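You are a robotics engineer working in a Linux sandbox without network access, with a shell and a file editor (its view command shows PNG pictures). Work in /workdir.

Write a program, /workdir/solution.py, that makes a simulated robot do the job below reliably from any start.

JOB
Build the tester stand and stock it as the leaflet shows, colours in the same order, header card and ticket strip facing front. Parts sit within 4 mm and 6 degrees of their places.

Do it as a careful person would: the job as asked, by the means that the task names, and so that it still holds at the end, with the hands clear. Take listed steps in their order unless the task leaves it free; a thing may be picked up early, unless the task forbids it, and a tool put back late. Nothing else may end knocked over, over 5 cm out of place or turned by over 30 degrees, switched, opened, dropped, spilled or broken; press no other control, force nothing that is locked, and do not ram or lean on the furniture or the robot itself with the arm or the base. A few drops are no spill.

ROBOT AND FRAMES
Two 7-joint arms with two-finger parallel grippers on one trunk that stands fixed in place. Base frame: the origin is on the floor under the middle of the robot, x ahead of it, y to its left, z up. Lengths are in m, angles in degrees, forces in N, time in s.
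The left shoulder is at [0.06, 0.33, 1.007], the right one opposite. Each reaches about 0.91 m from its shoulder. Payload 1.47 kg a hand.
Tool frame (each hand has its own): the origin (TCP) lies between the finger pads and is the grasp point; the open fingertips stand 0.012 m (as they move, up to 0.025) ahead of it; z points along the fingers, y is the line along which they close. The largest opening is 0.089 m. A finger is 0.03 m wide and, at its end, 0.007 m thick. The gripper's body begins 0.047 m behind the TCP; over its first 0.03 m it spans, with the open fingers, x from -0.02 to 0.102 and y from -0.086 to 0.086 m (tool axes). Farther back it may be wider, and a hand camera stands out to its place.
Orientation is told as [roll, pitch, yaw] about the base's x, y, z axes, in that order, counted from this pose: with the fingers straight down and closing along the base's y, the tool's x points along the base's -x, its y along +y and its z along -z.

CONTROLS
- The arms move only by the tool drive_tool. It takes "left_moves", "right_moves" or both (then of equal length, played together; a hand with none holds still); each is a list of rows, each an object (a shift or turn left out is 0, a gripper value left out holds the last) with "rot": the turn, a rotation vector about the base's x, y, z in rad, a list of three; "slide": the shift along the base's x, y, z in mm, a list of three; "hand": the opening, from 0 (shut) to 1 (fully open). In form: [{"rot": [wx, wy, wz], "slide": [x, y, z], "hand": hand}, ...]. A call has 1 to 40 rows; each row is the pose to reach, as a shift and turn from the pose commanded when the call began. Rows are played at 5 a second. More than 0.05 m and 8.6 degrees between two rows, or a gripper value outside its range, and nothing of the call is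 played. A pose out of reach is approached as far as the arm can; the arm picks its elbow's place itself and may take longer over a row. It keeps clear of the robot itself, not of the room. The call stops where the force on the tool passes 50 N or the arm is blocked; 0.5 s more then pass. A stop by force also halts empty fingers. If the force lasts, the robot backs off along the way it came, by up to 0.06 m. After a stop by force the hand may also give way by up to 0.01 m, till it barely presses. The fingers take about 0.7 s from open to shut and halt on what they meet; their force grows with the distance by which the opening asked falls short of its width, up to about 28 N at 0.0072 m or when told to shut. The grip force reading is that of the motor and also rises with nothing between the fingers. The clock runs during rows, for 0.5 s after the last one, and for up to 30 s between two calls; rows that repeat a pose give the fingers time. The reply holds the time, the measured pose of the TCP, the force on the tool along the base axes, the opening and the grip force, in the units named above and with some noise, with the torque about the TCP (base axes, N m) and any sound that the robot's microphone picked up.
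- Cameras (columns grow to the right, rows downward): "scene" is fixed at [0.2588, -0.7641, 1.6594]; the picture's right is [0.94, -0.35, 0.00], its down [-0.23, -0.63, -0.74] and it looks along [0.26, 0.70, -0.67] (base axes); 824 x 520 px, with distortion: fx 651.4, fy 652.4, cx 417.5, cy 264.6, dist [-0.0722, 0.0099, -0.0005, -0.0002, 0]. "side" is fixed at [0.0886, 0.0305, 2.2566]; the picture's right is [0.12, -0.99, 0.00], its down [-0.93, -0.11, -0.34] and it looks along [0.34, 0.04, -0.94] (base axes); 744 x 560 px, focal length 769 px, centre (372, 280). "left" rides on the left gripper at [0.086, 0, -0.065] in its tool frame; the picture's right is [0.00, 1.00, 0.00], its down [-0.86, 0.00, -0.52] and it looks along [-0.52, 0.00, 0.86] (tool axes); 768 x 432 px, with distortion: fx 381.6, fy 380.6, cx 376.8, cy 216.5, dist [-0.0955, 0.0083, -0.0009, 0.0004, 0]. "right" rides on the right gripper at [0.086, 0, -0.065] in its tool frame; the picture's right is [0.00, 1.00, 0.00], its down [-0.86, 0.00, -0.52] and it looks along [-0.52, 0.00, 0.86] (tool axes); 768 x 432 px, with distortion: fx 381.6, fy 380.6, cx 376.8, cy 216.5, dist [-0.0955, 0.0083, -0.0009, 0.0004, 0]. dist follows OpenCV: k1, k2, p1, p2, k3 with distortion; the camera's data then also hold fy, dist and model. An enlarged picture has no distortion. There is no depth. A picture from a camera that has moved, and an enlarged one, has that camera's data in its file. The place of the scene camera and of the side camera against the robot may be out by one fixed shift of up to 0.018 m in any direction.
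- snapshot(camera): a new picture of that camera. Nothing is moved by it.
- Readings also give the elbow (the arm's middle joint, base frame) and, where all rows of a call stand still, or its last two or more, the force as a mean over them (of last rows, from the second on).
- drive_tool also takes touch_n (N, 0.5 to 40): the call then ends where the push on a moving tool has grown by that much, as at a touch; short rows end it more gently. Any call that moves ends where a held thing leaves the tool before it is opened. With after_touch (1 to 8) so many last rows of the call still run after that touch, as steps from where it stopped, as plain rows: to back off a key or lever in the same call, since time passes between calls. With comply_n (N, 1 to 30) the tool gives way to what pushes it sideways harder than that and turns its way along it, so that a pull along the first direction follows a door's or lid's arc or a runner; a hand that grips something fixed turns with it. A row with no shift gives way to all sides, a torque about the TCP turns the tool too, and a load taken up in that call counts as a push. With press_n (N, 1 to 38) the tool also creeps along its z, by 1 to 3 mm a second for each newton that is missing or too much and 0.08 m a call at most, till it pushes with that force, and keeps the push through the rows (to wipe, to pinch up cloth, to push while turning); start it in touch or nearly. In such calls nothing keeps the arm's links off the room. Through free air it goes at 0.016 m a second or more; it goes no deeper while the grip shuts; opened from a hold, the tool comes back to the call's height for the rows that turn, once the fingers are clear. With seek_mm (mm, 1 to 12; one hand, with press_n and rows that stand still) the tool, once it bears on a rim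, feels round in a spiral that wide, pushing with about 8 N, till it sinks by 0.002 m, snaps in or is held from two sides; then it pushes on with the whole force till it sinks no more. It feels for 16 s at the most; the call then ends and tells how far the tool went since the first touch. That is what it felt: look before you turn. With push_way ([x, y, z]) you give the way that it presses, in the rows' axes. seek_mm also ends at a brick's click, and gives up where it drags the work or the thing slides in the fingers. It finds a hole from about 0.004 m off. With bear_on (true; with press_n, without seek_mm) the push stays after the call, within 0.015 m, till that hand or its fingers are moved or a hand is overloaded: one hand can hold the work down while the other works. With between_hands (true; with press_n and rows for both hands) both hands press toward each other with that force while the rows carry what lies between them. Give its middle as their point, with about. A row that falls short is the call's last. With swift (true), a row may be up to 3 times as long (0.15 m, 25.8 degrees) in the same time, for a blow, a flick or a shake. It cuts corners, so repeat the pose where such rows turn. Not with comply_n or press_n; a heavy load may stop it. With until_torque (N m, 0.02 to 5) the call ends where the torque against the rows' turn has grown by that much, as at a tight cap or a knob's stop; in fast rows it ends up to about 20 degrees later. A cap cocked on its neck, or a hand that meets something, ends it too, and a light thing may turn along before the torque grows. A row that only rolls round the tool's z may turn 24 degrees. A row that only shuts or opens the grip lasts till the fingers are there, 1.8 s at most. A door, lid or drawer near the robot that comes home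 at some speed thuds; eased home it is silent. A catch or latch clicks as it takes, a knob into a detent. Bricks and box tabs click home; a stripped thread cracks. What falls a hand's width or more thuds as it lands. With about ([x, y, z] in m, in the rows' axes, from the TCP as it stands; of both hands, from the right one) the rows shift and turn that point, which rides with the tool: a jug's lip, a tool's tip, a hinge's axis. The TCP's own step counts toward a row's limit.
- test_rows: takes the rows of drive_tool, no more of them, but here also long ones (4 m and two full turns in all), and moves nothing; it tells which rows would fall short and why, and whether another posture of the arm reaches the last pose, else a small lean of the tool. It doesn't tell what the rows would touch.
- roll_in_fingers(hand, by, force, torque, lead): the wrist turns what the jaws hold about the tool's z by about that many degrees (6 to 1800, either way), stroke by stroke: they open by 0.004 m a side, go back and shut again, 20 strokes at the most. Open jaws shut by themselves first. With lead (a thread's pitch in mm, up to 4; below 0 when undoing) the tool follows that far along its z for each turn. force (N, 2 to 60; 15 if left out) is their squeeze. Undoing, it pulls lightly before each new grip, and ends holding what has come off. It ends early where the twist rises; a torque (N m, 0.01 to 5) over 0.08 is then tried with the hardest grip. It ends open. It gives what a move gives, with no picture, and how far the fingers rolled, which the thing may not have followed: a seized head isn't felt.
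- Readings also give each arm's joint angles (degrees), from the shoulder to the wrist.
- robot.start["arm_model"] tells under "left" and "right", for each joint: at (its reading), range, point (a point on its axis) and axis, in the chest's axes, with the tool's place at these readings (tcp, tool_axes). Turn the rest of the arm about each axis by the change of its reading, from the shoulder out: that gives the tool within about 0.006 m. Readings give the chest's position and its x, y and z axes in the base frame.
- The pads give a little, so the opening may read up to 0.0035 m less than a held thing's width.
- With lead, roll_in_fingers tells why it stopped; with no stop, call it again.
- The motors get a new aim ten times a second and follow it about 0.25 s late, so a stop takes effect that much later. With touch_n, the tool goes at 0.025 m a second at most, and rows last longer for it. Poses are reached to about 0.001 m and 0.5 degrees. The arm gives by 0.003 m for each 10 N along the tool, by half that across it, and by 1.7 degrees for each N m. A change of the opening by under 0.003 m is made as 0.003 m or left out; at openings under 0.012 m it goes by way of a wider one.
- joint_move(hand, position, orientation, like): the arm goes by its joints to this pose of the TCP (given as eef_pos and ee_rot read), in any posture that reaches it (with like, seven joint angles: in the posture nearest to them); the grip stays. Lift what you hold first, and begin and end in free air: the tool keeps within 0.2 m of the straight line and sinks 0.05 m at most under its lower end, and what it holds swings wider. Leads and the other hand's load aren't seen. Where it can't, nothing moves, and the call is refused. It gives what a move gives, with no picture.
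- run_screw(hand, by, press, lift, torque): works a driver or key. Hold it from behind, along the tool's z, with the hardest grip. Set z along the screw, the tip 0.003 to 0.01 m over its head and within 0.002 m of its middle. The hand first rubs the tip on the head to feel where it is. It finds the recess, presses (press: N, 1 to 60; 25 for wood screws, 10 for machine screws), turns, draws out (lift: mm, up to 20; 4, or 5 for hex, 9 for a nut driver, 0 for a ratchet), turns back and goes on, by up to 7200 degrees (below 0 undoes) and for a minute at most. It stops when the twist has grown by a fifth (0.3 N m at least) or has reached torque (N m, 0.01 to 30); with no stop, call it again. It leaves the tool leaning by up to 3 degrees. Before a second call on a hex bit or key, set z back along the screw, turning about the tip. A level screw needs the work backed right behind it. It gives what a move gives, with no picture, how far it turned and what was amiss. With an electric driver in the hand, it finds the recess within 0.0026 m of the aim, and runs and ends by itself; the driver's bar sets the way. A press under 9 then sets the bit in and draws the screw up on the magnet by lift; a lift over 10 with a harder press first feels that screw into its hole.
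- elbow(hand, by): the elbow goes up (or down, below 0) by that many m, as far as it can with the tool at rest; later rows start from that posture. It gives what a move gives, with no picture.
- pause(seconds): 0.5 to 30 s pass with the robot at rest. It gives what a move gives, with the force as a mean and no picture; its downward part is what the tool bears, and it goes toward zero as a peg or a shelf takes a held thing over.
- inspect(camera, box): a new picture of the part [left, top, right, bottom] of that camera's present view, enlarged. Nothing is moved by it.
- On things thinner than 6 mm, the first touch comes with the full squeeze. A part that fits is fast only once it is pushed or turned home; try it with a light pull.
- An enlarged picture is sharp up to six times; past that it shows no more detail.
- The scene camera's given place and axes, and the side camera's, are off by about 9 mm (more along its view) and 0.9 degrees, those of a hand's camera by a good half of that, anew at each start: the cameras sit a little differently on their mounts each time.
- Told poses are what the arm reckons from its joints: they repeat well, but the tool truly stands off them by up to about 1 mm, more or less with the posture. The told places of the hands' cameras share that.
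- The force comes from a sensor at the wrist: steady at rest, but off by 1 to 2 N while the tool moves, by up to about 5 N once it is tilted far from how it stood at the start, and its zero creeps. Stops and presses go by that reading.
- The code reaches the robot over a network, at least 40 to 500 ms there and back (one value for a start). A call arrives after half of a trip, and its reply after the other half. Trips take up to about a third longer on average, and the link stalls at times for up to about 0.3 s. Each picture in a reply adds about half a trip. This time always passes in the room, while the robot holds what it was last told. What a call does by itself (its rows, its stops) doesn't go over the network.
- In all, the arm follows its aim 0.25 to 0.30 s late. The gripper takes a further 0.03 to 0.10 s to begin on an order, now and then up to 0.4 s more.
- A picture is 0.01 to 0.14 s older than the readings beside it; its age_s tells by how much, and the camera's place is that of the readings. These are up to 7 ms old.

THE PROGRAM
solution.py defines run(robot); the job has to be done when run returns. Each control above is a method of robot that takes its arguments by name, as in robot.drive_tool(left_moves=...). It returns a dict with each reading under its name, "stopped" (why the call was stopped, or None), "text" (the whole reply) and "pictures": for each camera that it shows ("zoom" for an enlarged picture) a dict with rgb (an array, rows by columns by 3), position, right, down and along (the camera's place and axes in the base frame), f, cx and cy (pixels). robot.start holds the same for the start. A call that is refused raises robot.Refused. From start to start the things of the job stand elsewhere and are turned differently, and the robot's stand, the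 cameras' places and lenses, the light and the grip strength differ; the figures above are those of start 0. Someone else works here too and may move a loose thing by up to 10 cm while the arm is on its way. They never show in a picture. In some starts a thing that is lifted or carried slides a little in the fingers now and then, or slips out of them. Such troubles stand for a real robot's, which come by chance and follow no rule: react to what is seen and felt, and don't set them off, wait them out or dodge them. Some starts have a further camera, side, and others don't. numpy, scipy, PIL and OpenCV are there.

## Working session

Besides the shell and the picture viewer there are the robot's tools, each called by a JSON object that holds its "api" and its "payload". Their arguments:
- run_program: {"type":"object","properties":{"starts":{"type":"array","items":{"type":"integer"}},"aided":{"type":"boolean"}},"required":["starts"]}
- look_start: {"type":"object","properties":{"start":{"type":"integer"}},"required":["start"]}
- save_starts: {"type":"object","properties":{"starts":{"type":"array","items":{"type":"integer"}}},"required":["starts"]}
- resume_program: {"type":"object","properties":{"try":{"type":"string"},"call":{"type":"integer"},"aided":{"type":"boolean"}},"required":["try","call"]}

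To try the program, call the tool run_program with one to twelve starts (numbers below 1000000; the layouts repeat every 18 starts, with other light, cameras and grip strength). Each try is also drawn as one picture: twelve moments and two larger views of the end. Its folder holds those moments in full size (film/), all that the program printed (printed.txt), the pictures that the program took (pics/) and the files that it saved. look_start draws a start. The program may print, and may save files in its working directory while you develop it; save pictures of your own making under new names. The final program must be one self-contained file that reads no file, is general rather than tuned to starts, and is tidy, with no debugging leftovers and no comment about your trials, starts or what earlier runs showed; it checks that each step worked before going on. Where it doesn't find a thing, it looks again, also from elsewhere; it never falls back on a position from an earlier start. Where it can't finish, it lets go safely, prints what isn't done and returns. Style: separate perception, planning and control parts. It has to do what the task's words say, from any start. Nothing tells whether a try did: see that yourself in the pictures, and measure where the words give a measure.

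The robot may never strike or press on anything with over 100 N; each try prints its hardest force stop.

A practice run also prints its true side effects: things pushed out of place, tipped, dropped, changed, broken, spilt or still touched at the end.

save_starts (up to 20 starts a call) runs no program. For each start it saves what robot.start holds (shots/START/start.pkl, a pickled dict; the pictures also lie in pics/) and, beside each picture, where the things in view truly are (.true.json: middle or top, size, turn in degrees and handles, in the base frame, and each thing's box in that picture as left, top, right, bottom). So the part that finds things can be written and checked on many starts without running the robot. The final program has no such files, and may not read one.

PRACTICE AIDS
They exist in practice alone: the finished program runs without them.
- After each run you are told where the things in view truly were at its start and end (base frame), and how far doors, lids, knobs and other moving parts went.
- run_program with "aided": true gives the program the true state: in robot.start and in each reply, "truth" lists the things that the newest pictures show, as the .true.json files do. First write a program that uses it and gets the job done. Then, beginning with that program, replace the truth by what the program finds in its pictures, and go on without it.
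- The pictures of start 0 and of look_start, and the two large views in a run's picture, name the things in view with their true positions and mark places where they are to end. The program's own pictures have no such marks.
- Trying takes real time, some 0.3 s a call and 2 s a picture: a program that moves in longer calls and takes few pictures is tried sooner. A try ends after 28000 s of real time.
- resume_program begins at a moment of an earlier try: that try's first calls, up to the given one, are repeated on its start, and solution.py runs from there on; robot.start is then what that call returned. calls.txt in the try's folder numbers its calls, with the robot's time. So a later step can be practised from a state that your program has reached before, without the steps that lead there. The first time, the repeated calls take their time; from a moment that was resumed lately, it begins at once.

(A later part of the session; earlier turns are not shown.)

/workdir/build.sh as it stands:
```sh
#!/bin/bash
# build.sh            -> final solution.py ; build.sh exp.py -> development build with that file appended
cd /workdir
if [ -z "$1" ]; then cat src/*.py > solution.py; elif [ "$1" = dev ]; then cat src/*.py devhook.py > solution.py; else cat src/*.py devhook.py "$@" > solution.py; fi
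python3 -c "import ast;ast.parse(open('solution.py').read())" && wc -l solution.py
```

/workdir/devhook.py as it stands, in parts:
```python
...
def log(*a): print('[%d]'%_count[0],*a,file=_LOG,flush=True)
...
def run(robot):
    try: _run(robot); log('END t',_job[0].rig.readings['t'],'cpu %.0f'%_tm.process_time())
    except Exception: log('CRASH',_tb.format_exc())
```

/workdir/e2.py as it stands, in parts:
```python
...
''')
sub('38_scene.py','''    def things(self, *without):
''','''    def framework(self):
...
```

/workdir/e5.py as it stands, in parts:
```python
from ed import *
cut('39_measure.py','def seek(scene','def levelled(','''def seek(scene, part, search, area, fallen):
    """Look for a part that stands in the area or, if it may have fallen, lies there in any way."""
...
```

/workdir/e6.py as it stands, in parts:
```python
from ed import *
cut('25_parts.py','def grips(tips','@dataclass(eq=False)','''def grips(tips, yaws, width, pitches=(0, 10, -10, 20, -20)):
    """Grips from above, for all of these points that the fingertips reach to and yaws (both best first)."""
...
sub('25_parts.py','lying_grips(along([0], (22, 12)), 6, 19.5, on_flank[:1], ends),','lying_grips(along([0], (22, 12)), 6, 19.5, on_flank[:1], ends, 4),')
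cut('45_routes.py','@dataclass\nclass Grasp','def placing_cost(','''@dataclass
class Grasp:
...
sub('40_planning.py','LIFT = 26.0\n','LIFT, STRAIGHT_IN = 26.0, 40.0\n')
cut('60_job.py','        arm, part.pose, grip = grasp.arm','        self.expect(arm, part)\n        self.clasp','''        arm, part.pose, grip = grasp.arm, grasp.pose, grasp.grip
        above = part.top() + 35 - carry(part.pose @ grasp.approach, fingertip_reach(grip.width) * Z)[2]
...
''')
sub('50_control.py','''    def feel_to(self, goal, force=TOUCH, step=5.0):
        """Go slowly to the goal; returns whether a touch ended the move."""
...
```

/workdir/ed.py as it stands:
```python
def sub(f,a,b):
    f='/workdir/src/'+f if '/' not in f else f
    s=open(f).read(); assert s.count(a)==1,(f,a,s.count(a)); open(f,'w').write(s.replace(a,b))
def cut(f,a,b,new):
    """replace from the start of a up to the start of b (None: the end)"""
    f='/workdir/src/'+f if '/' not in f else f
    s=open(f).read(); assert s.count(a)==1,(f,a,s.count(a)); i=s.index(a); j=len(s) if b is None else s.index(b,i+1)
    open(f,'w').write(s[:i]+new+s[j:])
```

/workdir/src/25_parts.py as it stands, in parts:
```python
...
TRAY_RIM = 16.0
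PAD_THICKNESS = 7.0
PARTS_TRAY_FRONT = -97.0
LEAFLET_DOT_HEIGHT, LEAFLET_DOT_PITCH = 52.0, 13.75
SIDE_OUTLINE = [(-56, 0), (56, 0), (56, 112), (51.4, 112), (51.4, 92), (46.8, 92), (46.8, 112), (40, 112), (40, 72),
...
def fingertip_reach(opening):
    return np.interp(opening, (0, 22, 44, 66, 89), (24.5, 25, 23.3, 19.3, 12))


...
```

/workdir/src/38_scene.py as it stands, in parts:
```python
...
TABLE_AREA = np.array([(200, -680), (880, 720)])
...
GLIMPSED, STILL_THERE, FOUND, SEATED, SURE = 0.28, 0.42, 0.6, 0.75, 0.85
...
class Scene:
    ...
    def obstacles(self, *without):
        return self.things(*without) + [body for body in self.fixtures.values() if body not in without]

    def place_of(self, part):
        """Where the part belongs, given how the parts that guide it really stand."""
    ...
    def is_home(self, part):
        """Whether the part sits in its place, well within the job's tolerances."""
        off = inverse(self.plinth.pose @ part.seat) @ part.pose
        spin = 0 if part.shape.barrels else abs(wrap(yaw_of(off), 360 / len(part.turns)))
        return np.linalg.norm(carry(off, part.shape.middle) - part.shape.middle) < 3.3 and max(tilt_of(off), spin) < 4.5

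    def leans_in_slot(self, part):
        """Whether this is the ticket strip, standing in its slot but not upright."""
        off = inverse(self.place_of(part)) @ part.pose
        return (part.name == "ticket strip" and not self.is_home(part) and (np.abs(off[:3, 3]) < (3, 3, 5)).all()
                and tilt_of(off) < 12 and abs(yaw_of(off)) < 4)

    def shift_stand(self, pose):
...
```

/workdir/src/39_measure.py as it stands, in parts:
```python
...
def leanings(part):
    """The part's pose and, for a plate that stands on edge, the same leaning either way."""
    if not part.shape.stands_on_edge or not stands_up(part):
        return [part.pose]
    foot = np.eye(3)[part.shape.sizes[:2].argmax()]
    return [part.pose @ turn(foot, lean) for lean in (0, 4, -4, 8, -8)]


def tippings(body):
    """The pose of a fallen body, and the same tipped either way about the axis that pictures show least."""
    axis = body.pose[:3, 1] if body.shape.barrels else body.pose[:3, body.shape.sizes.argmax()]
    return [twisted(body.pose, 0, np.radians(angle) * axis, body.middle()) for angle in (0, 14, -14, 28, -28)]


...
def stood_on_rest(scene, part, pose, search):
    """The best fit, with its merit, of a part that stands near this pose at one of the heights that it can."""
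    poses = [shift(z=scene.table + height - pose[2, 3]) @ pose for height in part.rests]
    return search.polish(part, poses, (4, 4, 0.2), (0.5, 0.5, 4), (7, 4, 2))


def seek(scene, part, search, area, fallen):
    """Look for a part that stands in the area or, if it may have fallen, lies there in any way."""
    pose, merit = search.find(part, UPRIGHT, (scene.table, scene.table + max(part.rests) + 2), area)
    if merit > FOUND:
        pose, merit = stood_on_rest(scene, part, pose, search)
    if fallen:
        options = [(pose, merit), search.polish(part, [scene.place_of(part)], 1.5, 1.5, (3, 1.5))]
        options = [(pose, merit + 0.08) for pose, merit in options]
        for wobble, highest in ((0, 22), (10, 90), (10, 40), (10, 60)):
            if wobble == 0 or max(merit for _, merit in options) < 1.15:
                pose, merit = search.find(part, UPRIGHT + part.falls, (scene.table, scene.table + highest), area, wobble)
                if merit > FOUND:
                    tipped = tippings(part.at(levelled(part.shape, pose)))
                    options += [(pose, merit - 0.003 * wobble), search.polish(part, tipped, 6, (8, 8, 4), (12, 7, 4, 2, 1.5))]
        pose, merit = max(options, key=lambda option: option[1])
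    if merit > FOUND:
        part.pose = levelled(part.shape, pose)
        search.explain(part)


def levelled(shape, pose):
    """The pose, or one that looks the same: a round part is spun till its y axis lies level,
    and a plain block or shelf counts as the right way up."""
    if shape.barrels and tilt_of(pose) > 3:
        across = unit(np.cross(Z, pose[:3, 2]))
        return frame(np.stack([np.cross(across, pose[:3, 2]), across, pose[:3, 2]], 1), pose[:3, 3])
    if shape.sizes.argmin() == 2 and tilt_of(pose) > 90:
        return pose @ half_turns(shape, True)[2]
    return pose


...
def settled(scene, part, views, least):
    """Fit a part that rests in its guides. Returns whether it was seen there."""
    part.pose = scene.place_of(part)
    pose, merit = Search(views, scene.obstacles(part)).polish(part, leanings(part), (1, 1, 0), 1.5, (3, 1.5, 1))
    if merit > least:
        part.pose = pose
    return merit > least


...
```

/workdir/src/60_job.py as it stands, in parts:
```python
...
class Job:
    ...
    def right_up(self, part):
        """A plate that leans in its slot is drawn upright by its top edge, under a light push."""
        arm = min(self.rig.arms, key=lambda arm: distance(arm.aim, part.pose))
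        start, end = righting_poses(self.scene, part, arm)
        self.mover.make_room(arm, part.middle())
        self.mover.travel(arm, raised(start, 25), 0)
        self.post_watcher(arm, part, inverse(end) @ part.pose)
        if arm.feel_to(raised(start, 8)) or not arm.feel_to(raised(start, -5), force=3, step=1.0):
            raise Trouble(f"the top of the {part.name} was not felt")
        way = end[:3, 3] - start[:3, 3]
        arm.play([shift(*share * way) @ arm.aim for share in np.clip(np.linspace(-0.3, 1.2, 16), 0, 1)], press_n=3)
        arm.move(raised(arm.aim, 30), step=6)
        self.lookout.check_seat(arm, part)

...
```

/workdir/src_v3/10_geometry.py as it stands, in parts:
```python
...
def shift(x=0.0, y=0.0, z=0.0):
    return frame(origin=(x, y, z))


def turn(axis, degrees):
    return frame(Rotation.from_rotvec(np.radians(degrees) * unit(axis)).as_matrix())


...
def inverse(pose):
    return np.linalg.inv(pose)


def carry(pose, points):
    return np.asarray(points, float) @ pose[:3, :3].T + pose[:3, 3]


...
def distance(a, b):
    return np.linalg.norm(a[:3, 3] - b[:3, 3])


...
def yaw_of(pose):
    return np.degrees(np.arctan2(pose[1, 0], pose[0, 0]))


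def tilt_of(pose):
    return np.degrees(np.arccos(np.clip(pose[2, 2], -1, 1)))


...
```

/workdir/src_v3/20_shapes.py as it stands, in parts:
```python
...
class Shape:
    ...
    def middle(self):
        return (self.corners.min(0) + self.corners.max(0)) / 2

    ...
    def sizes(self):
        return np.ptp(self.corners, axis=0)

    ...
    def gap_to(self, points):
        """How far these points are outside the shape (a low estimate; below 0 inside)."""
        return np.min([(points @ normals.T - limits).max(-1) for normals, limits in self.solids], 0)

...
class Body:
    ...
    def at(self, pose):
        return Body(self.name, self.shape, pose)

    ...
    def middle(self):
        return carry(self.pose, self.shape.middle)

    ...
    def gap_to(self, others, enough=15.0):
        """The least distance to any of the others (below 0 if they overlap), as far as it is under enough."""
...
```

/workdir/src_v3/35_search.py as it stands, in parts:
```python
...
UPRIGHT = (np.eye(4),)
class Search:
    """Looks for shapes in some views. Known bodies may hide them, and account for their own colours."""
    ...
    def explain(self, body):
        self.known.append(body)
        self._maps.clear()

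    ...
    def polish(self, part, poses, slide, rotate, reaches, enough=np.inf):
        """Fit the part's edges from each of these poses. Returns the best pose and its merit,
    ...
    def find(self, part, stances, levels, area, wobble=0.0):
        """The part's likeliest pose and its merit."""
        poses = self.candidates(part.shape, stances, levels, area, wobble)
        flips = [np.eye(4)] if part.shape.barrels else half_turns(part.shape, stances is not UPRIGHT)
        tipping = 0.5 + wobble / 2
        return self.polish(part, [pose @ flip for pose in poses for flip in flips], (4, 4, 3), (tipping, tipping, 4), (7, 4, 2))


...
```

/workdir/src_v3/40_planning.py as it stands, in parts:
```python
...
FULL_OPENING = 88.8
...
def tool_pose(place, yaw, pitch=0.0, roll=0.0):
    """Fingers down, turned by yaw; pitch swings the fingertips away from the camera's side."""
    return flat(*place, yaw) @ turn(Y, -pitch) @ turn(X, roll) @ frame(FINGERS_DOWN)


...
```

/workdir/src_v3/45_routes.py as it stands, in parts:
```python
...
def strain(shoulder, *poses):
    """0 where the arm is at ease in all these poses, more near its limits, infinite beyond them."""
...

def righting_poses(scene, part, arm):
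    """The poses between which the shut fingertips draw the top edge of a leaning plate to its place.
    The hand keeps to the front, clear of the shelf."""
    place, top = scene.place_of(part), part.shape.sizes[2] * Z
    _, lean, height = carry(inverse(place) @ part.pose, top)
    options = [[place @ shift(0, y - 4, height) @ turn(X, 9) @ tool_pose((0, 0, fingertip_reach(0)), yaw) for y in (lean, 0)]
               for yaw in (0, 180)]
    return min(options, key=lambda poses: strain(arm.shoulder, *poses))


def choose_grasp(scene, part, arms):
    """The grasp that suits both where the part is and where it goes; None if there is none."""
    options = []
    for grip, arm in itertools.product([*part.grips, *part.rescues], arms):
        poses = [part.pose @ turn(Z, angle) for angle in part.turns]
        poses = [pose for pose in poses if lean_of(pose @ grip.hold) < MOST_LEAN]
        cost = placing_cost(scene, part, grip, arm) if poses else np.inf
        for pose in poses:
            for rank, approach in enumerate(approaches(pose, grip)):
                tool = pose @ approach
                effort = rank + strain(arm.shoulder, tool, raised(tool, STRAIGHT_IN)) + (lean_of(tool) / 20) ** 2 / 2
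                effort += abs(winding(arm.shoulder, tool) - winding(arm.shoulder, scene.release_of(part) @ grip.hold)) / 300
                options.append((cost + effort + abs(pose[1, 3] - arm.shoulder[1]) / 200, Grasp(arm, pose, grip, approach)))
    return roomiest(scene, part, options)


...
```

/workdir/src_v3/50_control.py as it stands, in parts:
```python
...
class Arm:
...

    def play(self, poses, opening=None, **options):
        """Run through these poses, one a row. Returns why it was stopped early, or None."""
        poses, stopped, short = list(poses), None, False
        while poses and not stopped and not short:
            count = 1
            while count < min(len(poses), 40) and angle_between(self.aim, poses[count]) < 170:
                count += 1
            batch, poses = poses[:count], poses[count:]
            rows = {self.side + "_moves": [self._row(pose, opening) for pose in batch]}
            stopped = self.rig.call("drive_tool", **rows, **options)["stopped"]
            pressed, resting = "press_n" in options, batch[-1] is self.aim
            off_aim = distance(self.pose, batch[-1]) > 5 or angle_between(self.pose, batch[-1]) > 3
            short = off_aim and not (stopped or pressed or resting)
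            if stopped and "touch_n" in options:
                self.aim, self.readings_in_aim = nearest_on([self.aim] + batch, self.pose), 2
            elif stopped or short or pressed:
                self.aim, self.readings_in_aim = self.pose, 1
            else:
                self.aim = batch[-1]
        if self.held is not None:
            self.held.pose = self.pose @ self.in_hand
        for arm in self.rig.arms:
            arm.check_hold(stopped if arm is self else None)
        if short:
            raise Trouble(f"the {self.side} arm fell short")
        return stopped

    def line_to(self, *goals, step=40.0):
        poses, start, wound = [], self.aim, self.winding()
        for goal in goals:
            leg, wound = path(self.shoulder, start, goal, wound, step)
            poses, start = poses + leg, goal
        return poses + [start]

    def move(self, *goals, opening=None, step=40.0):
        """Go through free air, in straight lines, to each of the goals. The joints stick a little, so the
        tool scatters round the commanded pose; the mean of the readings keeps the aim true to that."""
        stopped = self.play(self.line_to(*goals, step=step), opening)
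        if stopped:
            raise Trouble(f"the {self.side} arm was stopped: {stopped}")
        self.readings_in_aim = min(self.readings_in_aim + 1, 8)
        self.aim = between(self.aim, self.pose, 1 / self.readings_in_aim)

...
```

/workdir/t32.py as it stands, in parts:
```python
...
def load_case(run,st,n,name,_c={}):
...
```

```bash
cd /workdir && cp -r src src_v4 && cat ed.py && cat > e1.py <<'E'
from ed import *
sub('50_control.py','''    def play(self, poses, opening=None, **options):
        """Run through these poses, one a row. Returns why it was stopped early, or None."""
        poses, stopped, short = list(poses), None, False
''','''    def play(self, poses, opening=None, leeway=0.0, **options):
        """Run through these poses, one a row, to within the leeway of the last. Returns why it was stopped early, or None."""
        goal, stopped, short = poses[-1], None, False
''')
sub('50_control.py','''        if short:
            raise''','''        if short and distance(self.pose, goal) >= leeway:
            raise''')
sub('50_control.py','''        """Go through free air, in straight lines, to each of the goals. The joints stick a little, so the
        tool scatters round the commanded pose; the mean of the readings keeps the aim true to that."""
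        stopped = self.play(self.line_to(*goals, step=step), opening)
''','''        """Go through free air, in straight lines, to each of the goals. A wide open hand is out to look, and
        may stop a little short. The joints stick a little, so the tool scatters round the commanded pose;
        the mean of the readings keeps the aim true to that."""
        looking = self.held is None and (opening or self.opening) > FULL_OPENING - 3
        stopped = self.play(self.line_to(*goals, step=step), opening, leeway=30 * looking)
''')
sub('38_scene.py','''        return np.linalg.norm(carry(off, part.shape.middle) - part.shape.middle) < 3.3 and max(tilt_of(off), spin) < 4.5

    def leans_in_slot(self, part):
        """Whether this is the ticket strip, standing in its slot but not upright."""
        off = inverse(self.place_of(part)) @ part.pose
        return (part.name == "ticket strip" and not self.is_home(part) and (np.abs(off[:3, 3]) < (3, 3, 5)).all()
                and tilt_of(off) < 12 and abs(yaw_of(off)) < 4)
''','''        near = np.linalg.norm(carry(off, part.shape.middle) - part.shape.middle) < 3.3
        return near and max(tilt_of(off), spin) < 4.5 and not self.leans_in_slot(part)

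    def top_edge(self, part):
        """The middle of a plate's top edge, in the frame of its place."""
        return carry(inverse(self.place_of(part)) @ part.pose, part.shape.sizes[2] * Z)

    def leans_in_slot(self, part):
        """Whether this is the ticket strip, standing in its slot but tipped against one of its walls."""
        off = inverse(self.place_of(part)) @ part.pose
        in_slot = (np.abs(off[:3, 3]) < (3, 3, 5)).all() and tilt_of(off) < 12 and abs(yaw_of(off)) < 4
        return part.name == "ticket strip" and in_slot and (abs(self.top_edge(part)[1]) > 0.4 * FULL_LEAN or tilt_of(off) >= 4.5)
''')
sub('25_parts.py','''PAD_THICKNESS = 7.0
''','''PAD_THICKNESS = 7.0
FULL_LEAN = 4.7  # how far the ticket strip's top goes aside when it tips in its slot
''')
cut('45_routes.py','def righting_poses','def choose_grasp','''def righting_move(scene, part, arm):
    """The pose in which the shut fingertips meet the top edge of a plate that leans in its slot, and the way
    that draws it upright. The hand keeps to the front, clear of the shelf."""
    place, (_, lean, height) = scene.place_of(part), scene.top_edge(part)
    poses = [place @ shift(0, lean - 4, height) @ turn(X, 9) @ tool_pose((0, 0, fingertip_reach(0)), yaw) for yaw in (0, 180)]
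    return min(poses, key=lambda pose: strain(arm.shoulder, pose)), -np.sign(lean) * FULL_LEAN * place[:3, 1]


''')
sub('60_job.py','start, end = righting_poses(self.scene, part, arm)','start, way = righting_move(self.scene, part, arm)')
sub('60_job.py','inverse(end) @ part.pose)','inverse(start) @ part.pose)')
sub('60_job.py','''        way = end[:3, 3] - start[:3, 3]
        arm.play([shift(*share * way) @ arm.aim for share in np.clip''','''        arm.play([shift(*share * way) @ arm.aim for share in np.clip''')
sub('39_measure.py','search.polish(part, [scene.place_of(part)], 1.5, 1.5, (3, 1.5))]','fitted_in_place(scene, part, search)]')
sub('39_measure.py','''def seek(scene, part, search, area, fallen):''','''def fitted_in_place(scene, part, search):
    """The best fit, with its merit, of a part that rests in its guides."""
    return search.polish(part, leanings(part.at(scene.place_of(part))), (1, 1, 0), 1.5, (3, 1.5, 1))


def seek(scene, part, search, area, fallen):''')
sub('39_measure.py','''    part.pose = scene.place_of(part)
    pose, merit = Search(views, scene.obstacles(part)).polish(part, leanings(part), (1, 1, 0), 1.5, (3, 1.5, 1))
    if merit > least:
        part.pose = pose
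''','''    pose, merit = fitted_in_place(scene, part, Search(views, scene.obstacles(part)))
    part.pose = pose if merit > least else scene.place_of(part)
''')
E
python3 e1.py; git diff --no-index --stat src_v4 src; grep -n "def at" -A4 src/20_shapes.py; sed -n 60,200p lib.py; cat t32.py; cat src/35_search.py
```

```text
def sub(f,a,b):
    f='/workdir/src/'+f if '/' not in f else f
    s=open(f).read(); assert s.count(a)==1,(f,a,s.count(a)); open(f,'w').write(s.replace(a,b))
def cut(f,a,b,new):
    """replace from the start of a up to the start of b (None: the end)"""
    f='/workdir/src/'+f if '/' not in f else f
    s=open(f).read(); assert s.count(a)==1,(f,a,s.count(a)); i=s.index(a); j=len(s) if b is None else s.index(b,i+1)
    open(f,'w').write(s[:i]+new+s[j:])
174:    def at(self, pose):
175-        return Body(self.name, self.shape, pose)
176-
177-    def corners(self):
178-        return carry(self.pose, self.shape.corners)
    return out
def meta(run,start):
    out=[]
    with open(rundir(run,start)+'/meta.pkl','rb') as f:
        while True:
            try: out.append(pickle.load(f))
            except Exception: break
    return out
def picfiles(run,start): return [f for f in sorted(glob.glob(rundir(run,start)+'/pics/*.png'),key=lambda f:int(os.path.basename(f).split('_')[0])) if not os.path.basename(f).startswith('000_')]
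def scene_at(rec):
    st=rec['state']; sc=Scene(); sc.parts=parts_in_order(COLOURS)
    for b in [sc.plinth]+sc.parts: b.pose=st['poses'].get(b.name)
    sc.built=[sc.named(n) for n in st['built']]
    for n,p in st['fixtures'].items(): sc.fixtures[n]=Body(n,{'parts tray':parts_tray_shape,'stock tray':stock_tray_shape,'leaflet':leaflet_shape}[n](),p)
    return sc
def view_at(run,start,n,M=None):
    M=M or meta(run,start); rec=[r for r in M if r['n']==n][0]; st=rec['state']; rd=rec['readings']; side=rec['side']
    rgb=cv2.imread(picfiles(run,start)[rec['k']])[...,::-1]
    v=View(dict(rec['picture'],rgb=rgb),st['mount'].get(side,np.eye(4)),st['white'].get(side)); v.rec=rec; v.side=side; v.n=n
    if side in('left','right'): v.tool=toolof(rd,side)
    v.blockers=[Body(s+' hand',gripper_shape(round(1000*rd[s+'_width'])),toolof(rd,s)) for s in('left','right')]
    return v
def show(run,start,ns,out='view/a.png',cols=2,over=True,s=1):
    M=meta(run,start); ims=[]
    for n in ns:
        v=view_at(run,start,n,M); later=[r for r in M if r['n']>n and 'k' not in r]; sc=scene_at(later[0] if later else v.rec)
        im=overlay(v,sc.things(),s=s) if over else bgr(v)
        if im.shape[0]>500*s: im=cv2.resize(im,None,fx=500*s/im.shape[0],fy=500*s/im.shape[0],interpolation=cv2.INTER_AREA)
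        ims.append(im)
    montage(ims,out,cols,1.0,ns)
def regauge(run,start,n,name,reaches=(3,1.5,1),M=None):
    """n: number of the second picture of a gauge"""
    M=M or meta(run,start); V=[view_at(run,start,k,M) for k in (n-1,n)]; sc=scene_at(V[0].rec); part=sc.named(name)
    held=V[0].rec['state']['held'][V[0].side]
    sh=refit_stand(sc,V,reaches,part,V[0].tool@shift(z=PAD_MIDDLE) if held else None)
    return sc,part,V,sh
def crop(v,part,things,pad=25,h=480,over=True):
    px=v.project(part.corners()); lo=np.clip(px.min(0)-pad,0,v.size); hi=np.clip(px.max(0)+pad,0,v.size); s=h/(hi[1]-lo[1])
    s=min(s,760/(hi[0]-lo[0]))
    return overlay(v,things if over else [],s=s,box=(*lo,*hi),gain=1.2)
"""offline seek of fallen parts on recorded views"""
from lib import *
import re,time
TN={'riser':'riser','left side':'stand side','right side':'stand side','low shelf':'small-hole','high shelf':'large-hole','ticket strip':'strip','header card':'header'}
def cases(runs):
    for run in runs:
        for d in sorted(glob.glob('runs/%03d_start*'%run)):
            st=int(d.split('start')[1]); seen=set(); prev=''
            for l in open(d+'/log.txt'):
                m=re.match(r"\[(\d+)\]   seek (.*?) \[.*T\[.*\] t(\d+)",l)
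                if 'search_table' in l: prev='t'
                if 'revise' in l: prev='r'
                if m and prev=='r' and int(m[3])>2 and (m[2],m[3]) not in seen:
                    seen.add((m[2],m[3])); yield run,st,int(m[1]),m[2]
def load_case(run,st,n,name,_c={}):
    if (run,st) not in _c: _c.clear(); _c[run,st]=meta(run,st)
    M=_c[run,st]; ns=[r['n'] for r in M if 'k' in r and r['n']<=n][-3:]
    views=[view_at(run,st,k,M) for k in ns]; sc=scene_at([r for r in M if r['n']>n][0]); 
    order=[k.split()[0] for k in views[0].rec['state']['poses'] if 'bottle' in k][::-1]; P={p.name:p for p in parts_in_order(order)}
    for p in sc.parts: p.seat,p.anchors=P[p.name].seat,P[p.name].anchors
    p=sc.named(name); key=TN.get(name) or name.replace(' bottle',' tester').replace(' balm',' lip')
    T=[t for v in views for t in v.rec['truth'] if key in t['name']]
    t=min(T,key=lambda t:np.linalg.norm(1000*np.array(t['centre'])-p.middle())) if T and p.pose is not None else None
    return sc,p,views,t,M
if __name__=='__main__':
  for run,st,n,name in cases(map(int,sys.argv[1:])):
    sc,p,views,t,M=load_case(run,st,n,name)
    if t is None: continue
    old=p.pose; place=p.middle(); p.pose=None; t0=time.process_time()
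    seek(sc,p,Search(views,sc.obstacles()),np.clip(place[:2]+[[-200],[200]],*TABLE_AREA),True)
    f=lambda pose:'None' if pose is None else 'err %4.1f tilt %3.0f'%(np.linalg.norm(p.at(pose).middle()-1000*np.array(t['centre'])),90-abs(90-tilt_of(pose)))
    print(run,st,n,name,'true',90-abs(90-t['tilt']),'| old',f(old),'| new',f(p.pose),'%.1fs'%(time.process_time()-t0),flush=True)
# ======================================================================================
# Perception: finding parts by their colours
# ======================================================================================

UPRIGHT = (np.eye(4),)


class Search:
    """Looks for shapes in some views. Known bodies may hide them, and account for their own colours."""

    def __init__(self, views, known=()):
        self.views, self.known = list(views), list(known)
        self.random = np.random.default_rng(1)
        self._maps = {}

    def explain(self, body):
        self.known.append(body)
        self._maps.clear()

    def _open_depth(self, view, colour):
        """At each pixel, up to what distance a new thing of this colour would show."""
        if (view, colour) not in self._maps:
            struck = [body for body in self.known if any(alike(colour, other) for other in body.shape.colours)]
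            self._maps[view, colour] = view.depth_map(self.known, struck)
        return self._maps[view, colour]

    def _lookup(self, view, colour, poses, points):
        """At each of the points under each of the poses: whether it is in plain view, and has the colour."""
        points = points @ poses[:, :3, :3].transpose(0, 2, 1) + poses[:, None, :3, 3]
        pixels = view.project(points)
        spot = np.clip(np.rint(pixels).astype(int), 0, view.size - 1)
        column, row = spot[..., 0], spot[..., 1]
        in_front = np.linalg.norm(points - view.eye, axis=-1) < self._open_depth(view, colour)[row, column] + 6
        return in_front & view.within(pixels), view.mask(colour)[row, column]

    def assess(self, shape, poses, views=None):
        """For each of these poses: how well the shape's colours fill its outline and end there (up to 1),
        and how many full views of it the pictures add up to."""
        total, coverage = 0.0, 0.0
        for view in views or self.views:
            eye = np.einsum("nji,nj->ni", poses[:, :3, :3], view.eye - poses[:, :3, 3])
            sight = unit(eye - shape.middle)
            hits, seen, area = 0.0, 1e-6, 1e-6
            for colour, skin in shape.skin.items():
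                facing = np.maximum(sight @ skin[:, 1].T, 0)
                clear, found = self._lookup(view, colour, poses, skin[:, 0])
                hits, seen, area = hits + (facing * clear * found).sum(1), seen + (facing * clear).sum(1), area + facing.sum(1)
            clear, found = self._lookup(view, shape.colour, poses, shape.halo[:, 0])
            outline = clear * ((sight @ shape.halo[:, 1].T) * (sight @ shape.halo[:, 2].T) < 0)
            spill = (outline * found).sum(1) / (outline.sum(1) + 1)
            total, coverage = total + (hits / seen - 0.8 * spill) * seen / area, coverage + seen / area
        return total / (coverage + 0.25), coverage

    def likeness(self, shape, poses, views=None):
        return self.assess(shape, poses, views)[0]

    def coverage(self, body):
        return self.assess(body.shape, body.pose[None])[1][0]

    def _guesses(self, view, shape, stances, levels, count):
        """Poses that put some point of the shape on some pixel of its colour."""
        rows, columns = np.nonzero((view.mask(shape.colour) > 0.6) & (self._open_depth(view, shape.colour) > 0))
        if len(rows) < 12:
            return np.zeros((0, 4, 4))
        pick = self.random.integers(len(rows), size=count)
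        poses = np.array(stances)[self.random.integers(len(stances), size=count)]
        poses = turned(self.random.uniform(0, 360, (count, 1)) * Z) @ poses
        poses[:, 2, 3] += self.random.uniform(*levels, count) - lowest(shape, poses)
        skin = shape.skin[shape.colour][:, 0]
        points = np.einsum("nij,nj->ni", poses[:, :3, :3], skin[self.random.integers(len(skin), size=count)]) + poses[:, :3, 3]
        poses[:, :3, 3] += view.on_level(np.c_[columns[pick], rows[pick]], points[:, 2:]) - points
        return poses

    def _vary(self, shape, poses, spread, levels, wobble):
        """Random neighbours of these poses; a third of them are far along the shape's length."""
        count, length = len(poses), shape.sizes.max()
        steps = self.random.normal(0, spread, (count, 6)) * (4 + length / 30, 4 + length / 30, 2 + wobble / 4, wobble, wobble, 10)
        steps[::3] *= 0.2
        steps[::3, :3] += self.random.normal(0, length / 6, (count, 1))[::3] * poses[::3, :3, shape.sizes.argmax()] * (1, 1, 0)
        varied = turned(steps[:, 3:]) @ poses
        varied[:, :3, 3] = middles(shape, poses) + steps[:, :3] - varied[:, :3, :3] @ shape.middle
        rest = lowest(shape, varied)
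        varied[:, 2, 3] += np.clip(rest, *levels) - rest
        return varied

    def leaders(self, shape, poses, count, apart):
        """The likeliest few poses that lie some way apart."""
        poses = poses[np.argsort(-self.likeness(shape, poses))]
        long_axes, places = poses[:, :3, shape.sizes.argmax()], middles(shape, poses)
        chosen = [0]
        for k in range(1, len(poses)):
            if len(chosen) == count:
                break
            differs = np.linalg.norm(places[chosen] - places[k], axis=1) + 30 * np.linalg.norm(long_axes[chosen] - long_axes[k], axis=1)
            if differs.min() > apart:
                chosen.append(k)
        return poses[chosen]

    def candidates(self, shape, stances, levels, area, wobble):
        """A few likely poses. Stances are ways of resting, levels the lowest and highest surface that
        the shape may rest on, area the least and greatest x, y of its middle, wobble (degrees) lets it tip."""
        leaders = []
        for view in self.views:
            poses = self._guesses(view, shape, stances, levels, 2000 + 40 * int(levels[1] - levels[0]))
            places = middles(shape, poses)[:, :2]
            poses = poses[((places > area[0]) & (places < area[1])).all(1)]
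            leaders.append(poses[np.argsort(-self.likeness(shape, poses, [view]))[:50]])
        poses = np.concatenate(leaders)
        if not len(poses):
            return []
        rounds = (1.0, 50, 9), (0.7, 30, 12), (0.5, 16, 21), (0.3, 10, 30), (0.2, 6, 30), (0.1, 4, 30)
        for spread, keep, brood in sorted(rounds * (2 if wobble else 1), reverse=True):
            poses = self.leaders(shape, poses, keep, 14)
            poses = np.concatenate([poses, self._vary(shape, np.repeat(poses, brood, 0), spread, levels, wobble)])
        return list(self.leaders(shape, poses, 3, 14))

    def polish(self, part, poses, slide, rotate, reaches, enough=np.inf):
        """Fit the part's edges from each of these poses. Returns the best pose and its merit,
        which counts both colours and edges."""
        best, best_merit = None, -np.inf
        for pose in poses:
            if best_merit < min(enough, self.likeness(part.shape, pose[None])[0] + 0.7):
                body = part.at(pose)
                freedom = Freedom([body], slide, rotate, anchor=shift(*body.middle()))
                share = fit(self.views, [body], [freedom], self.known, reaches)[body.name]
                merit = self.likeness(part.shape, body.pose[None])[0] + 0.5 * share
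                if merit > best_merit:
                    best, best_merit = body.pose, merit
        return best, best_merit

    def find(self, part, stances, levels, area, wobble=0.0):
        """The part's likeliest pose and its merit."""
        poses = self.candidates(part.shape, stances, levels, area, wobble)
        flips = [np.eye(4)] if part.shape.barrels else half_turns(part.shape, stances is not UPRIGHT)
        tipping = 0.5 + wobble / 2
        return self.polish(part, [pose @ flip for pose in poses for flip in flips], (4, 4, 3), (tipping, tipping, 4), (7, 4, 2))


def turned(rotvecs):
    """Poses for an array of rotation vectors in degrees."""
    poses = np.tile(np.eye(4), (len(rotvecs), 1, 1))
    poses[:, :3, :3] = Rotation.from_rotvec(np.radians(rotvecs)).as_matrix()
    return poses


def middles(shape, poses):
    return poses[:, :3, :3] @ shape.middle + poses[:, :3, 3]


def lowest(shape, poses):
    return poses[:, 2, 3] + (poses[:, 2, :3] @ shape.corners.T).min(1)


def half_turns(shape, any_way_up):
    """The turns about a shape's middle that leave its bounding box as it is."""
    axes = (0 * Z, Z, X, Y) if any_way_up else (0 * Z, Z)
    return [twisted(np.eye(4), 0, np.pi * axis, shape.middle) for axis in axes]

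bash: git: command not found
```

```bash
cd /workdir && cat > t43.py <<'E'
from t32 import *
for run,st in ((28,92),(28,93),(28,103),(24,0)):
    for l in open('runs/%03d_start%d/log.txt'%(run,st)):
        m=re.match(r"\[(\d+)\]   seek ticket strip \[.*T\[.*\] t(\d+)",l)
        if not m or int(m[2])>10: continue
        n=int(m[1]); sc,p,views,t,M=load_case(run,st,n,'ticket strip')
        if np.linalg.norm(p.middle()-sc.plinth.middle())>100: continue
        place=p.middle(); p.pose=None; S=Search(views,sc.obstacles())
        me=fitted_in_place(sc,p,S)[1]
        seek(sc,p,S,np.clip(place[:2]+[[-200],[200]],*TABLE_AREA),True)
        off=inverse(sc.place_of(p))@p.pose
        print(run,st,n,'true',m[2],'in place %.2f'%me,'tilt %.0f yaw %.0f'%(tilt_of(off),yaw_of(off)),off[:3,3],'top',sc.top_edge(p),sc.leans_in_slot(p),sc.is_home(p),flush=True)
E
python3 t43.py
```

```text
28 92 460 true 8 in place 0.96 tilt 154 yaw 180 [-0.84 -4.89 20.77] top [-0.86  9.05 -8.04] False False
28 92 470 true 8 in place 0.93 tilt 0 yaw 180 [ 0.51 -2.37 -2.  ] top [ 0.25 -2.38 30.  ] False False
28 92 480 true 8 in place 1.02 tilt 29 yaw -0 [-0.12 10.54 -7.19] top [-0.06 -4.94 20.82] False False
28 92 490 true 8 in place 1.01 tilt 150 yaw -0 [ 0.52 -4.89 21.37] top [ 0.52 10.96 -6.42] False False
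28 92 500 true 8 in place 1.01 tilt 4 yaw -0 [-0.08 -1.    0.02] top [-0.12 -3.45 31.93] True False
28 92 552 true 8 in place 0.99 tilt 0 yaw 179 [ 0.23 -3.5  -1.92] top [ 0.25 -3.51 30.08] False False
28 92 562 true 8 in place 0.85 tilt 151 yaw 180 [ 0.01 -5.05 21.41] top [ 0.03 10.25 -6.7 ] False False
28 92 572 true 8 in place 1.00 tilt 26 yaw 180 [ 0.65  9.09 -7.53] top [ 0.68 -4.98 21.21] False False
28 92 582 true 8 in place 1.02 tilt 28 yaw 180 [ 0.02 10.11 -7.13] top [ 0.04 -5.06 21.05] False False
28 92 592 true 8 in place 1.02 tilt 28 yaw -0 [-0.15  9.86 -7.61] top [-0.14 -5.09 20.68] False False
28 92 602 true 8 in place 1.00 tilt 30 yaw 180 [ 1.11 11.1  -6.51] top [ 1.13 -5.1  21.08] False False
28 93 494 true 8 in place 0.89 tilt 153 yaw -0 [-1.47 -5.09 21.26] top [-1.42  9.38 -7.28] False False
28 93 503 true 8 in place 0.87 tilt 148 yaw -0 [-1.43 -5.16 22.48] top [-1.39 11.82 -4.64] False False
28 93 512 true 8 in place 0.88 tilt 33 yaw -0 [-1.34 12.32 -4.88] top [-1.37 -5.14 21.94] False False
28 103 471 true 8 in place 0.82 tilt 0 yaw 180 [ 0.55 -2.66 -2.19] top [ 0.53 -2.68 29.81] False False
28 103 482 true 8 in place 0.90 tilt 153 yaw 0 [ 0.35 -5.7  21.41] top [ 0.33  8.9  -7.07] False False
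28 103 491 true 8 in place 0.90 tilt 0 yaw -0 [ 0.45 -2.31 -2.25] top [ 0.57 -2.33 29.75] True False
28 103 531 true 8 in place 0.89 tilt 26 yaw 0 [ 0.01  8.3  -7.66] top [ 0.06 -5.92 21.01] False False
28 103 542 true 8 in place 0.89 tilt 155 yaw 0 [-0.23 -5.8  21.26] top [-0.27  7.5  -7.85] False False
28 103 553 true 8 in place 0.89 tilt 0 yaw -180 [-0.03 -2.93 -2.09] top [ 0.07 -2.96 29.91] False False
28 103 564 true 8 in place 0.86 tilt 151 yaw 0 [ 0.13 -5.8  21.79] top [ 0.1   9.49 -6.32] False False
28 103 573 true 8 in place 0.89 tilt 28 yaw 0 [-0.4   8.88 -6.97] top [-0.32 -5.95 21.38] False False
28 103 582 true 8 in place 0.86 tilt 28 yaw 0 [-0.18  8.92 -6.92] top [-0.11 -5.94 21.42] False False
24 0 690 true 8 in place 0.88 tilt 0 yaw -0 [-0.14 -1.97 -2.11] top [-0.16 -1.95 29.89] True False
24 0 710 true 8 in place 0.91 tilt 0 yaw -180 [ 0.04 -2.14 -2.2 ] top [-0.02 -2.15 29.8 ] False False
24 0 721 true 8 in place 0.97 tilt 0 yaw -180 [-0.09 -1.94 -2.07] top [-0.2  -1.93 29.93] False False
```

```bash
cd /workdir && sed -n 160,217p src/20_shapes.py
```

```text
            rate = rays @ normals.T
            at = room / np.where(np.abs(rate) < 1e-9, 1e-9, rate)
            enter = np.where(rate <= -1e-9, at, 0).max(1)
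            leave = np.where(rate > -1e-9, at, np.inf).min(1)
            hits = np.where(enter < leave, np.minimum(hits, enter), hits)
        return hits


class Body:
    """A shape at a pose."""

    def __init__(self, name, shape, pose):
        self.name, self.shape, self.pose = name, shape, pose

    def at(self, pose):
        return Body(self.name, self.shape, pose)

    def corners(self):
        return carry(self.pose, self.shape.corners)

    def middle(self):
        return carry(self.pose, self.shape.middle)

    def top(self):
        return self.corners()[:, 2].max()

    def gap_to(self, others, enough=15.0):
        """The least distance to any of the others (below 0 if they overlap), as far as it is under enough."""
        gap, middle = enough, self.middle()
        for other in others:
            if np.linalg.norm(other.middle() - middle) < self.shape.radius + other.shape.radius + gap:
                for solid, wired in ((self, other), (other, self)):
                    points = carry(inverse(solid.pose) @ wired.pose, wired.shape.wires)
                    corners = solid.shape.corners
                    points = points[((points > corners.min(0) - enough) & (points < corners.max(0) + enough)).all(1)]
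                    if len(points):
                        gap = min(gap, solid.shape.gap_to(points).min())
        return gap


def free_lengths(eye, sights, bodies, margin):
    """How far these sight lines (unit vectors) run from the eye before they meet one of the bodies."""
    lengths = np.full(len(sights), np.inf)
    for body in bodies:
        offset = body.middle() - eye
        near = offset @ offset - np.maximum(sights @ offset, 0) ** 2 < (body.shape.radius + 3) ** 2
        if near.any():
            back = inverse(body.pose)
            hits = body.shape.first_hits(carry(back, eye), sights[near] @ back[:3, :3].T, margin)
            lengths[near] = np.minimum(lengths[near], hits)
    return lengths


def unhidden(eye, points, bodies, margin=1.5):
    """Which of the points are seen from the eye, past the bodies."""
    return free_lengths(eye, unit(points - eye), bodies, margin) >= np.linalg.norm(points - eye, axis=1)
```

```bash
cd /workdir && cat > e2.py <<'E'
from ed import *
cut('39_measure.py','def seek(scene, part, search, area, fallen):','def levelled','''def seek(scene, part, search, area, fallen):
    """Look for a part that stands in the area or, if it may have fallen, lies there in any way.
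    Only in its own place can it be sunk into the plinth."""
    def weighed(pose, merit, bonus=0.0):
        sunk = 0.0 if pose is None else -part.at(pose).gap_to([scene.plinth], -2) - 2
        return pose, merit + bonus - 0.05 * sunk

    pose, merit = search.find(part, UPRIGHT, (scene.table, scene.table + max(part.rests) + 2), area)
    if merit > FOUND:
        pose, merit = stood_on_rest(scene, part, pose, search)
    if fallen:
        seated, seated_merit = fitted_in_place(scene, part, search)
        options = [weighed(pose, merit, 0.08), (seated, seated_merit + 0.08)]
        for wobble, highest in ((0, 22), (10, 90), (10, 40), (10, 60)):
            if wobble == 0 or max(merit for _, merit in options) < 1.15:
                pose, merit = search.find(part, UPRIGHT + part.falls, (scene.table, scene.table + highest), area, wobble)
                if merit > FOUND:
                    tipped = search.polish(part, tippings(part.at(levelled(part.shape, pose))), 6, (8, 8, 4), (12, 7, 4, 2, 1.5))
                    options += [weighed(pose, merit, -0.003 * wobble), weighed(*tipped)]
        pose, merit = max(options, key=lambda option: option[1])
    if merit > FOUND:
        part.pose = levelled(part.shape, pose)
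        search.explain(part)


''')
sub('39_measure.py','sunk = 0.0 if pose is None else -part.at(pose).gap_to([scene.plinth], -2) - 2','sunk = 0.0 if pose is None else -part.at(pose).gap_to([scene.plinth], 0)')
sub('39_measure.py','return pose, merit + bonus - 0.05 * sunk','return pose, merit + bonus - 0.05 * max(sunk - 2, 0)')
E
python3 e2.py; python3 t43.py
```

```text
28 92 460 true 8 in place 0.96 tilt 5 yaw -0 [-0.2  -0.49  0.03] top [-0.35 -3.25 31.91] True False
28 92 470 true 8 in place 0.93 tilt 5 yaw -0 [ 0.17 -0.56  0.02] top [ 0.04 -3.2  31.91] True False
28 92 480 true 8 in place 1.02 tilt 5 yaw -0 [ 0.05 -0.67  0.02] top [-0.11 -3.33 31.91] True False
28 92 490 true 8 in place 1.01 tilt 5 yaw -0 [-0.12 -0.69  0.02] top [-0.27 -3.25 31.92] True False
28 92 500 true 8 in place 1.01 tilt 4 yaw -0 [-0.08 -1.    0.02] top [-0.12 -3.45 31.93] True False
28 92 552 true 8 in place 0.99 tilt 5 yaw -0 [ 0.03 -0.9   0.03] top [-0.12 -3.63 31.92] True False
28 92 562 true 8 in place 0.85 tilt 5 yaw -0 [-0.06 -0.64  0.03] top [-0.2  -3.3  31.91] True False
28 92 572 true 8 in place 1.00 tilt 4 yaw -0 [-0.02 -1.05  0.03] top [-0.06 -3.51 31.93] True False
28 92 582 true 8 in place 1.02 tilt 5 yaw -0 [-0.22 -0.76  0.03] top [-0.36 -3.47 31.91] True False
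28 92 592 true 8 in place 1.02 tilt 5 yaw -0 [-0.16 -0.81  0.03] top [-0.22 -3.58 31.91] True False
28 92 602 true 8 in place 1.00 tilt 5 yaw -0 [-0.04 -0.83  0.03] top [-0.21 -3.5  31.92] True False
28 93 494 true 8 in place 0.89 tilt 5 yaw -0 [-0.53 -0.68  0.02] top [-0.54 -3.35 31.91] True False
28 93 503 true 8 in place 0.87 tilt 5 yaw -1 [-0.33 -0.51  0.01] top [-0.9  -3.05 31.9 ] True False
28 93 512 true 8 in place 0.88 tilt 5 yaw -1 [-0.25 -0.68  0.  ] top [-1.14 -3.08 31.9 ] True False
28 103 471 true 8 in place 0.82 tilt 8 yaw -1 [0.98 0.29 0.  ] top [ 0.31 -3.98 31.71] True False
28 103 482 true 8 in place 0.90 tilt 8 yaw -1 [ 0.74  0.24 -0.  ] top [ 0.04 -3.94 31.71] True False
28 103 491 true 8 in place 0.90 tilt 8 yaw -0 [ 0.63  0.45 -0.01] top [ 0.29 -3.77 31.71] True False
28 103 531 true 8 in place 0.89 tilt 8 yaw -1 [ 0.44 -0.08 -0.01] top [-0.29 -4.27 31.7 ] True False
28 103 542 true 8 in place 0.89 tilt 8 yaw -0 [ 0.32  0.19 -0.  ] top [-0.27 -4.17 31.69] True False
28 103 553 true 8 in place 0.89 tilt 8 yaw -1 [0.49 0.34 0.  ] top [-0.48 -3.93 31.7 ] True False
28 103 564 true 8 in place 0.86 tilt 8 yaw 0 [ 0.26  0.48 -0.01] top [ 0.22 -3.77 31.7 ] True False
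28 103 573 true 8 in place 0.89 tilt 8 yaw -1 [ 0.34  0.18 -0.  ] top [-0.36 -4.16 31.69] True False
28 103 582 true 8 in place 0.86 tilt 8 yaw -1 [ 0.27  0.08 -0.01] top [-0.52 -4.15 31.7 ] True False
24 0 690 true 8 in place 0.88 tilt 3 yaw -0 [ 0.08  0.79 -0.01] top [ 0.09 -1.1  31.94] False True
24 0 710 true 8 in place 0.91 tilt 7 yaw 0 [ 0.22  0.05 -0.02] top [ 0.3  -4.06 31.71] True False
24 0 721 true 8 in place 0.97 tilt 7 yaw 0 [ 0.07 -0.07 -0.02] top [ 0.17 -4.22 31.71] True False
```

```bash
cd /workdir && python3 - <<'E'
from ed import *
sub('/workdir/devhook.py',"'cpu %.0f'%_tm.process_time())","'cpu %.0f'%_tm.process_time(),'MB',__import__('resource').getrusage(0).ru_maxrss//1024)")
E
./build.sh dev
```

```text
2507 solution.py
```

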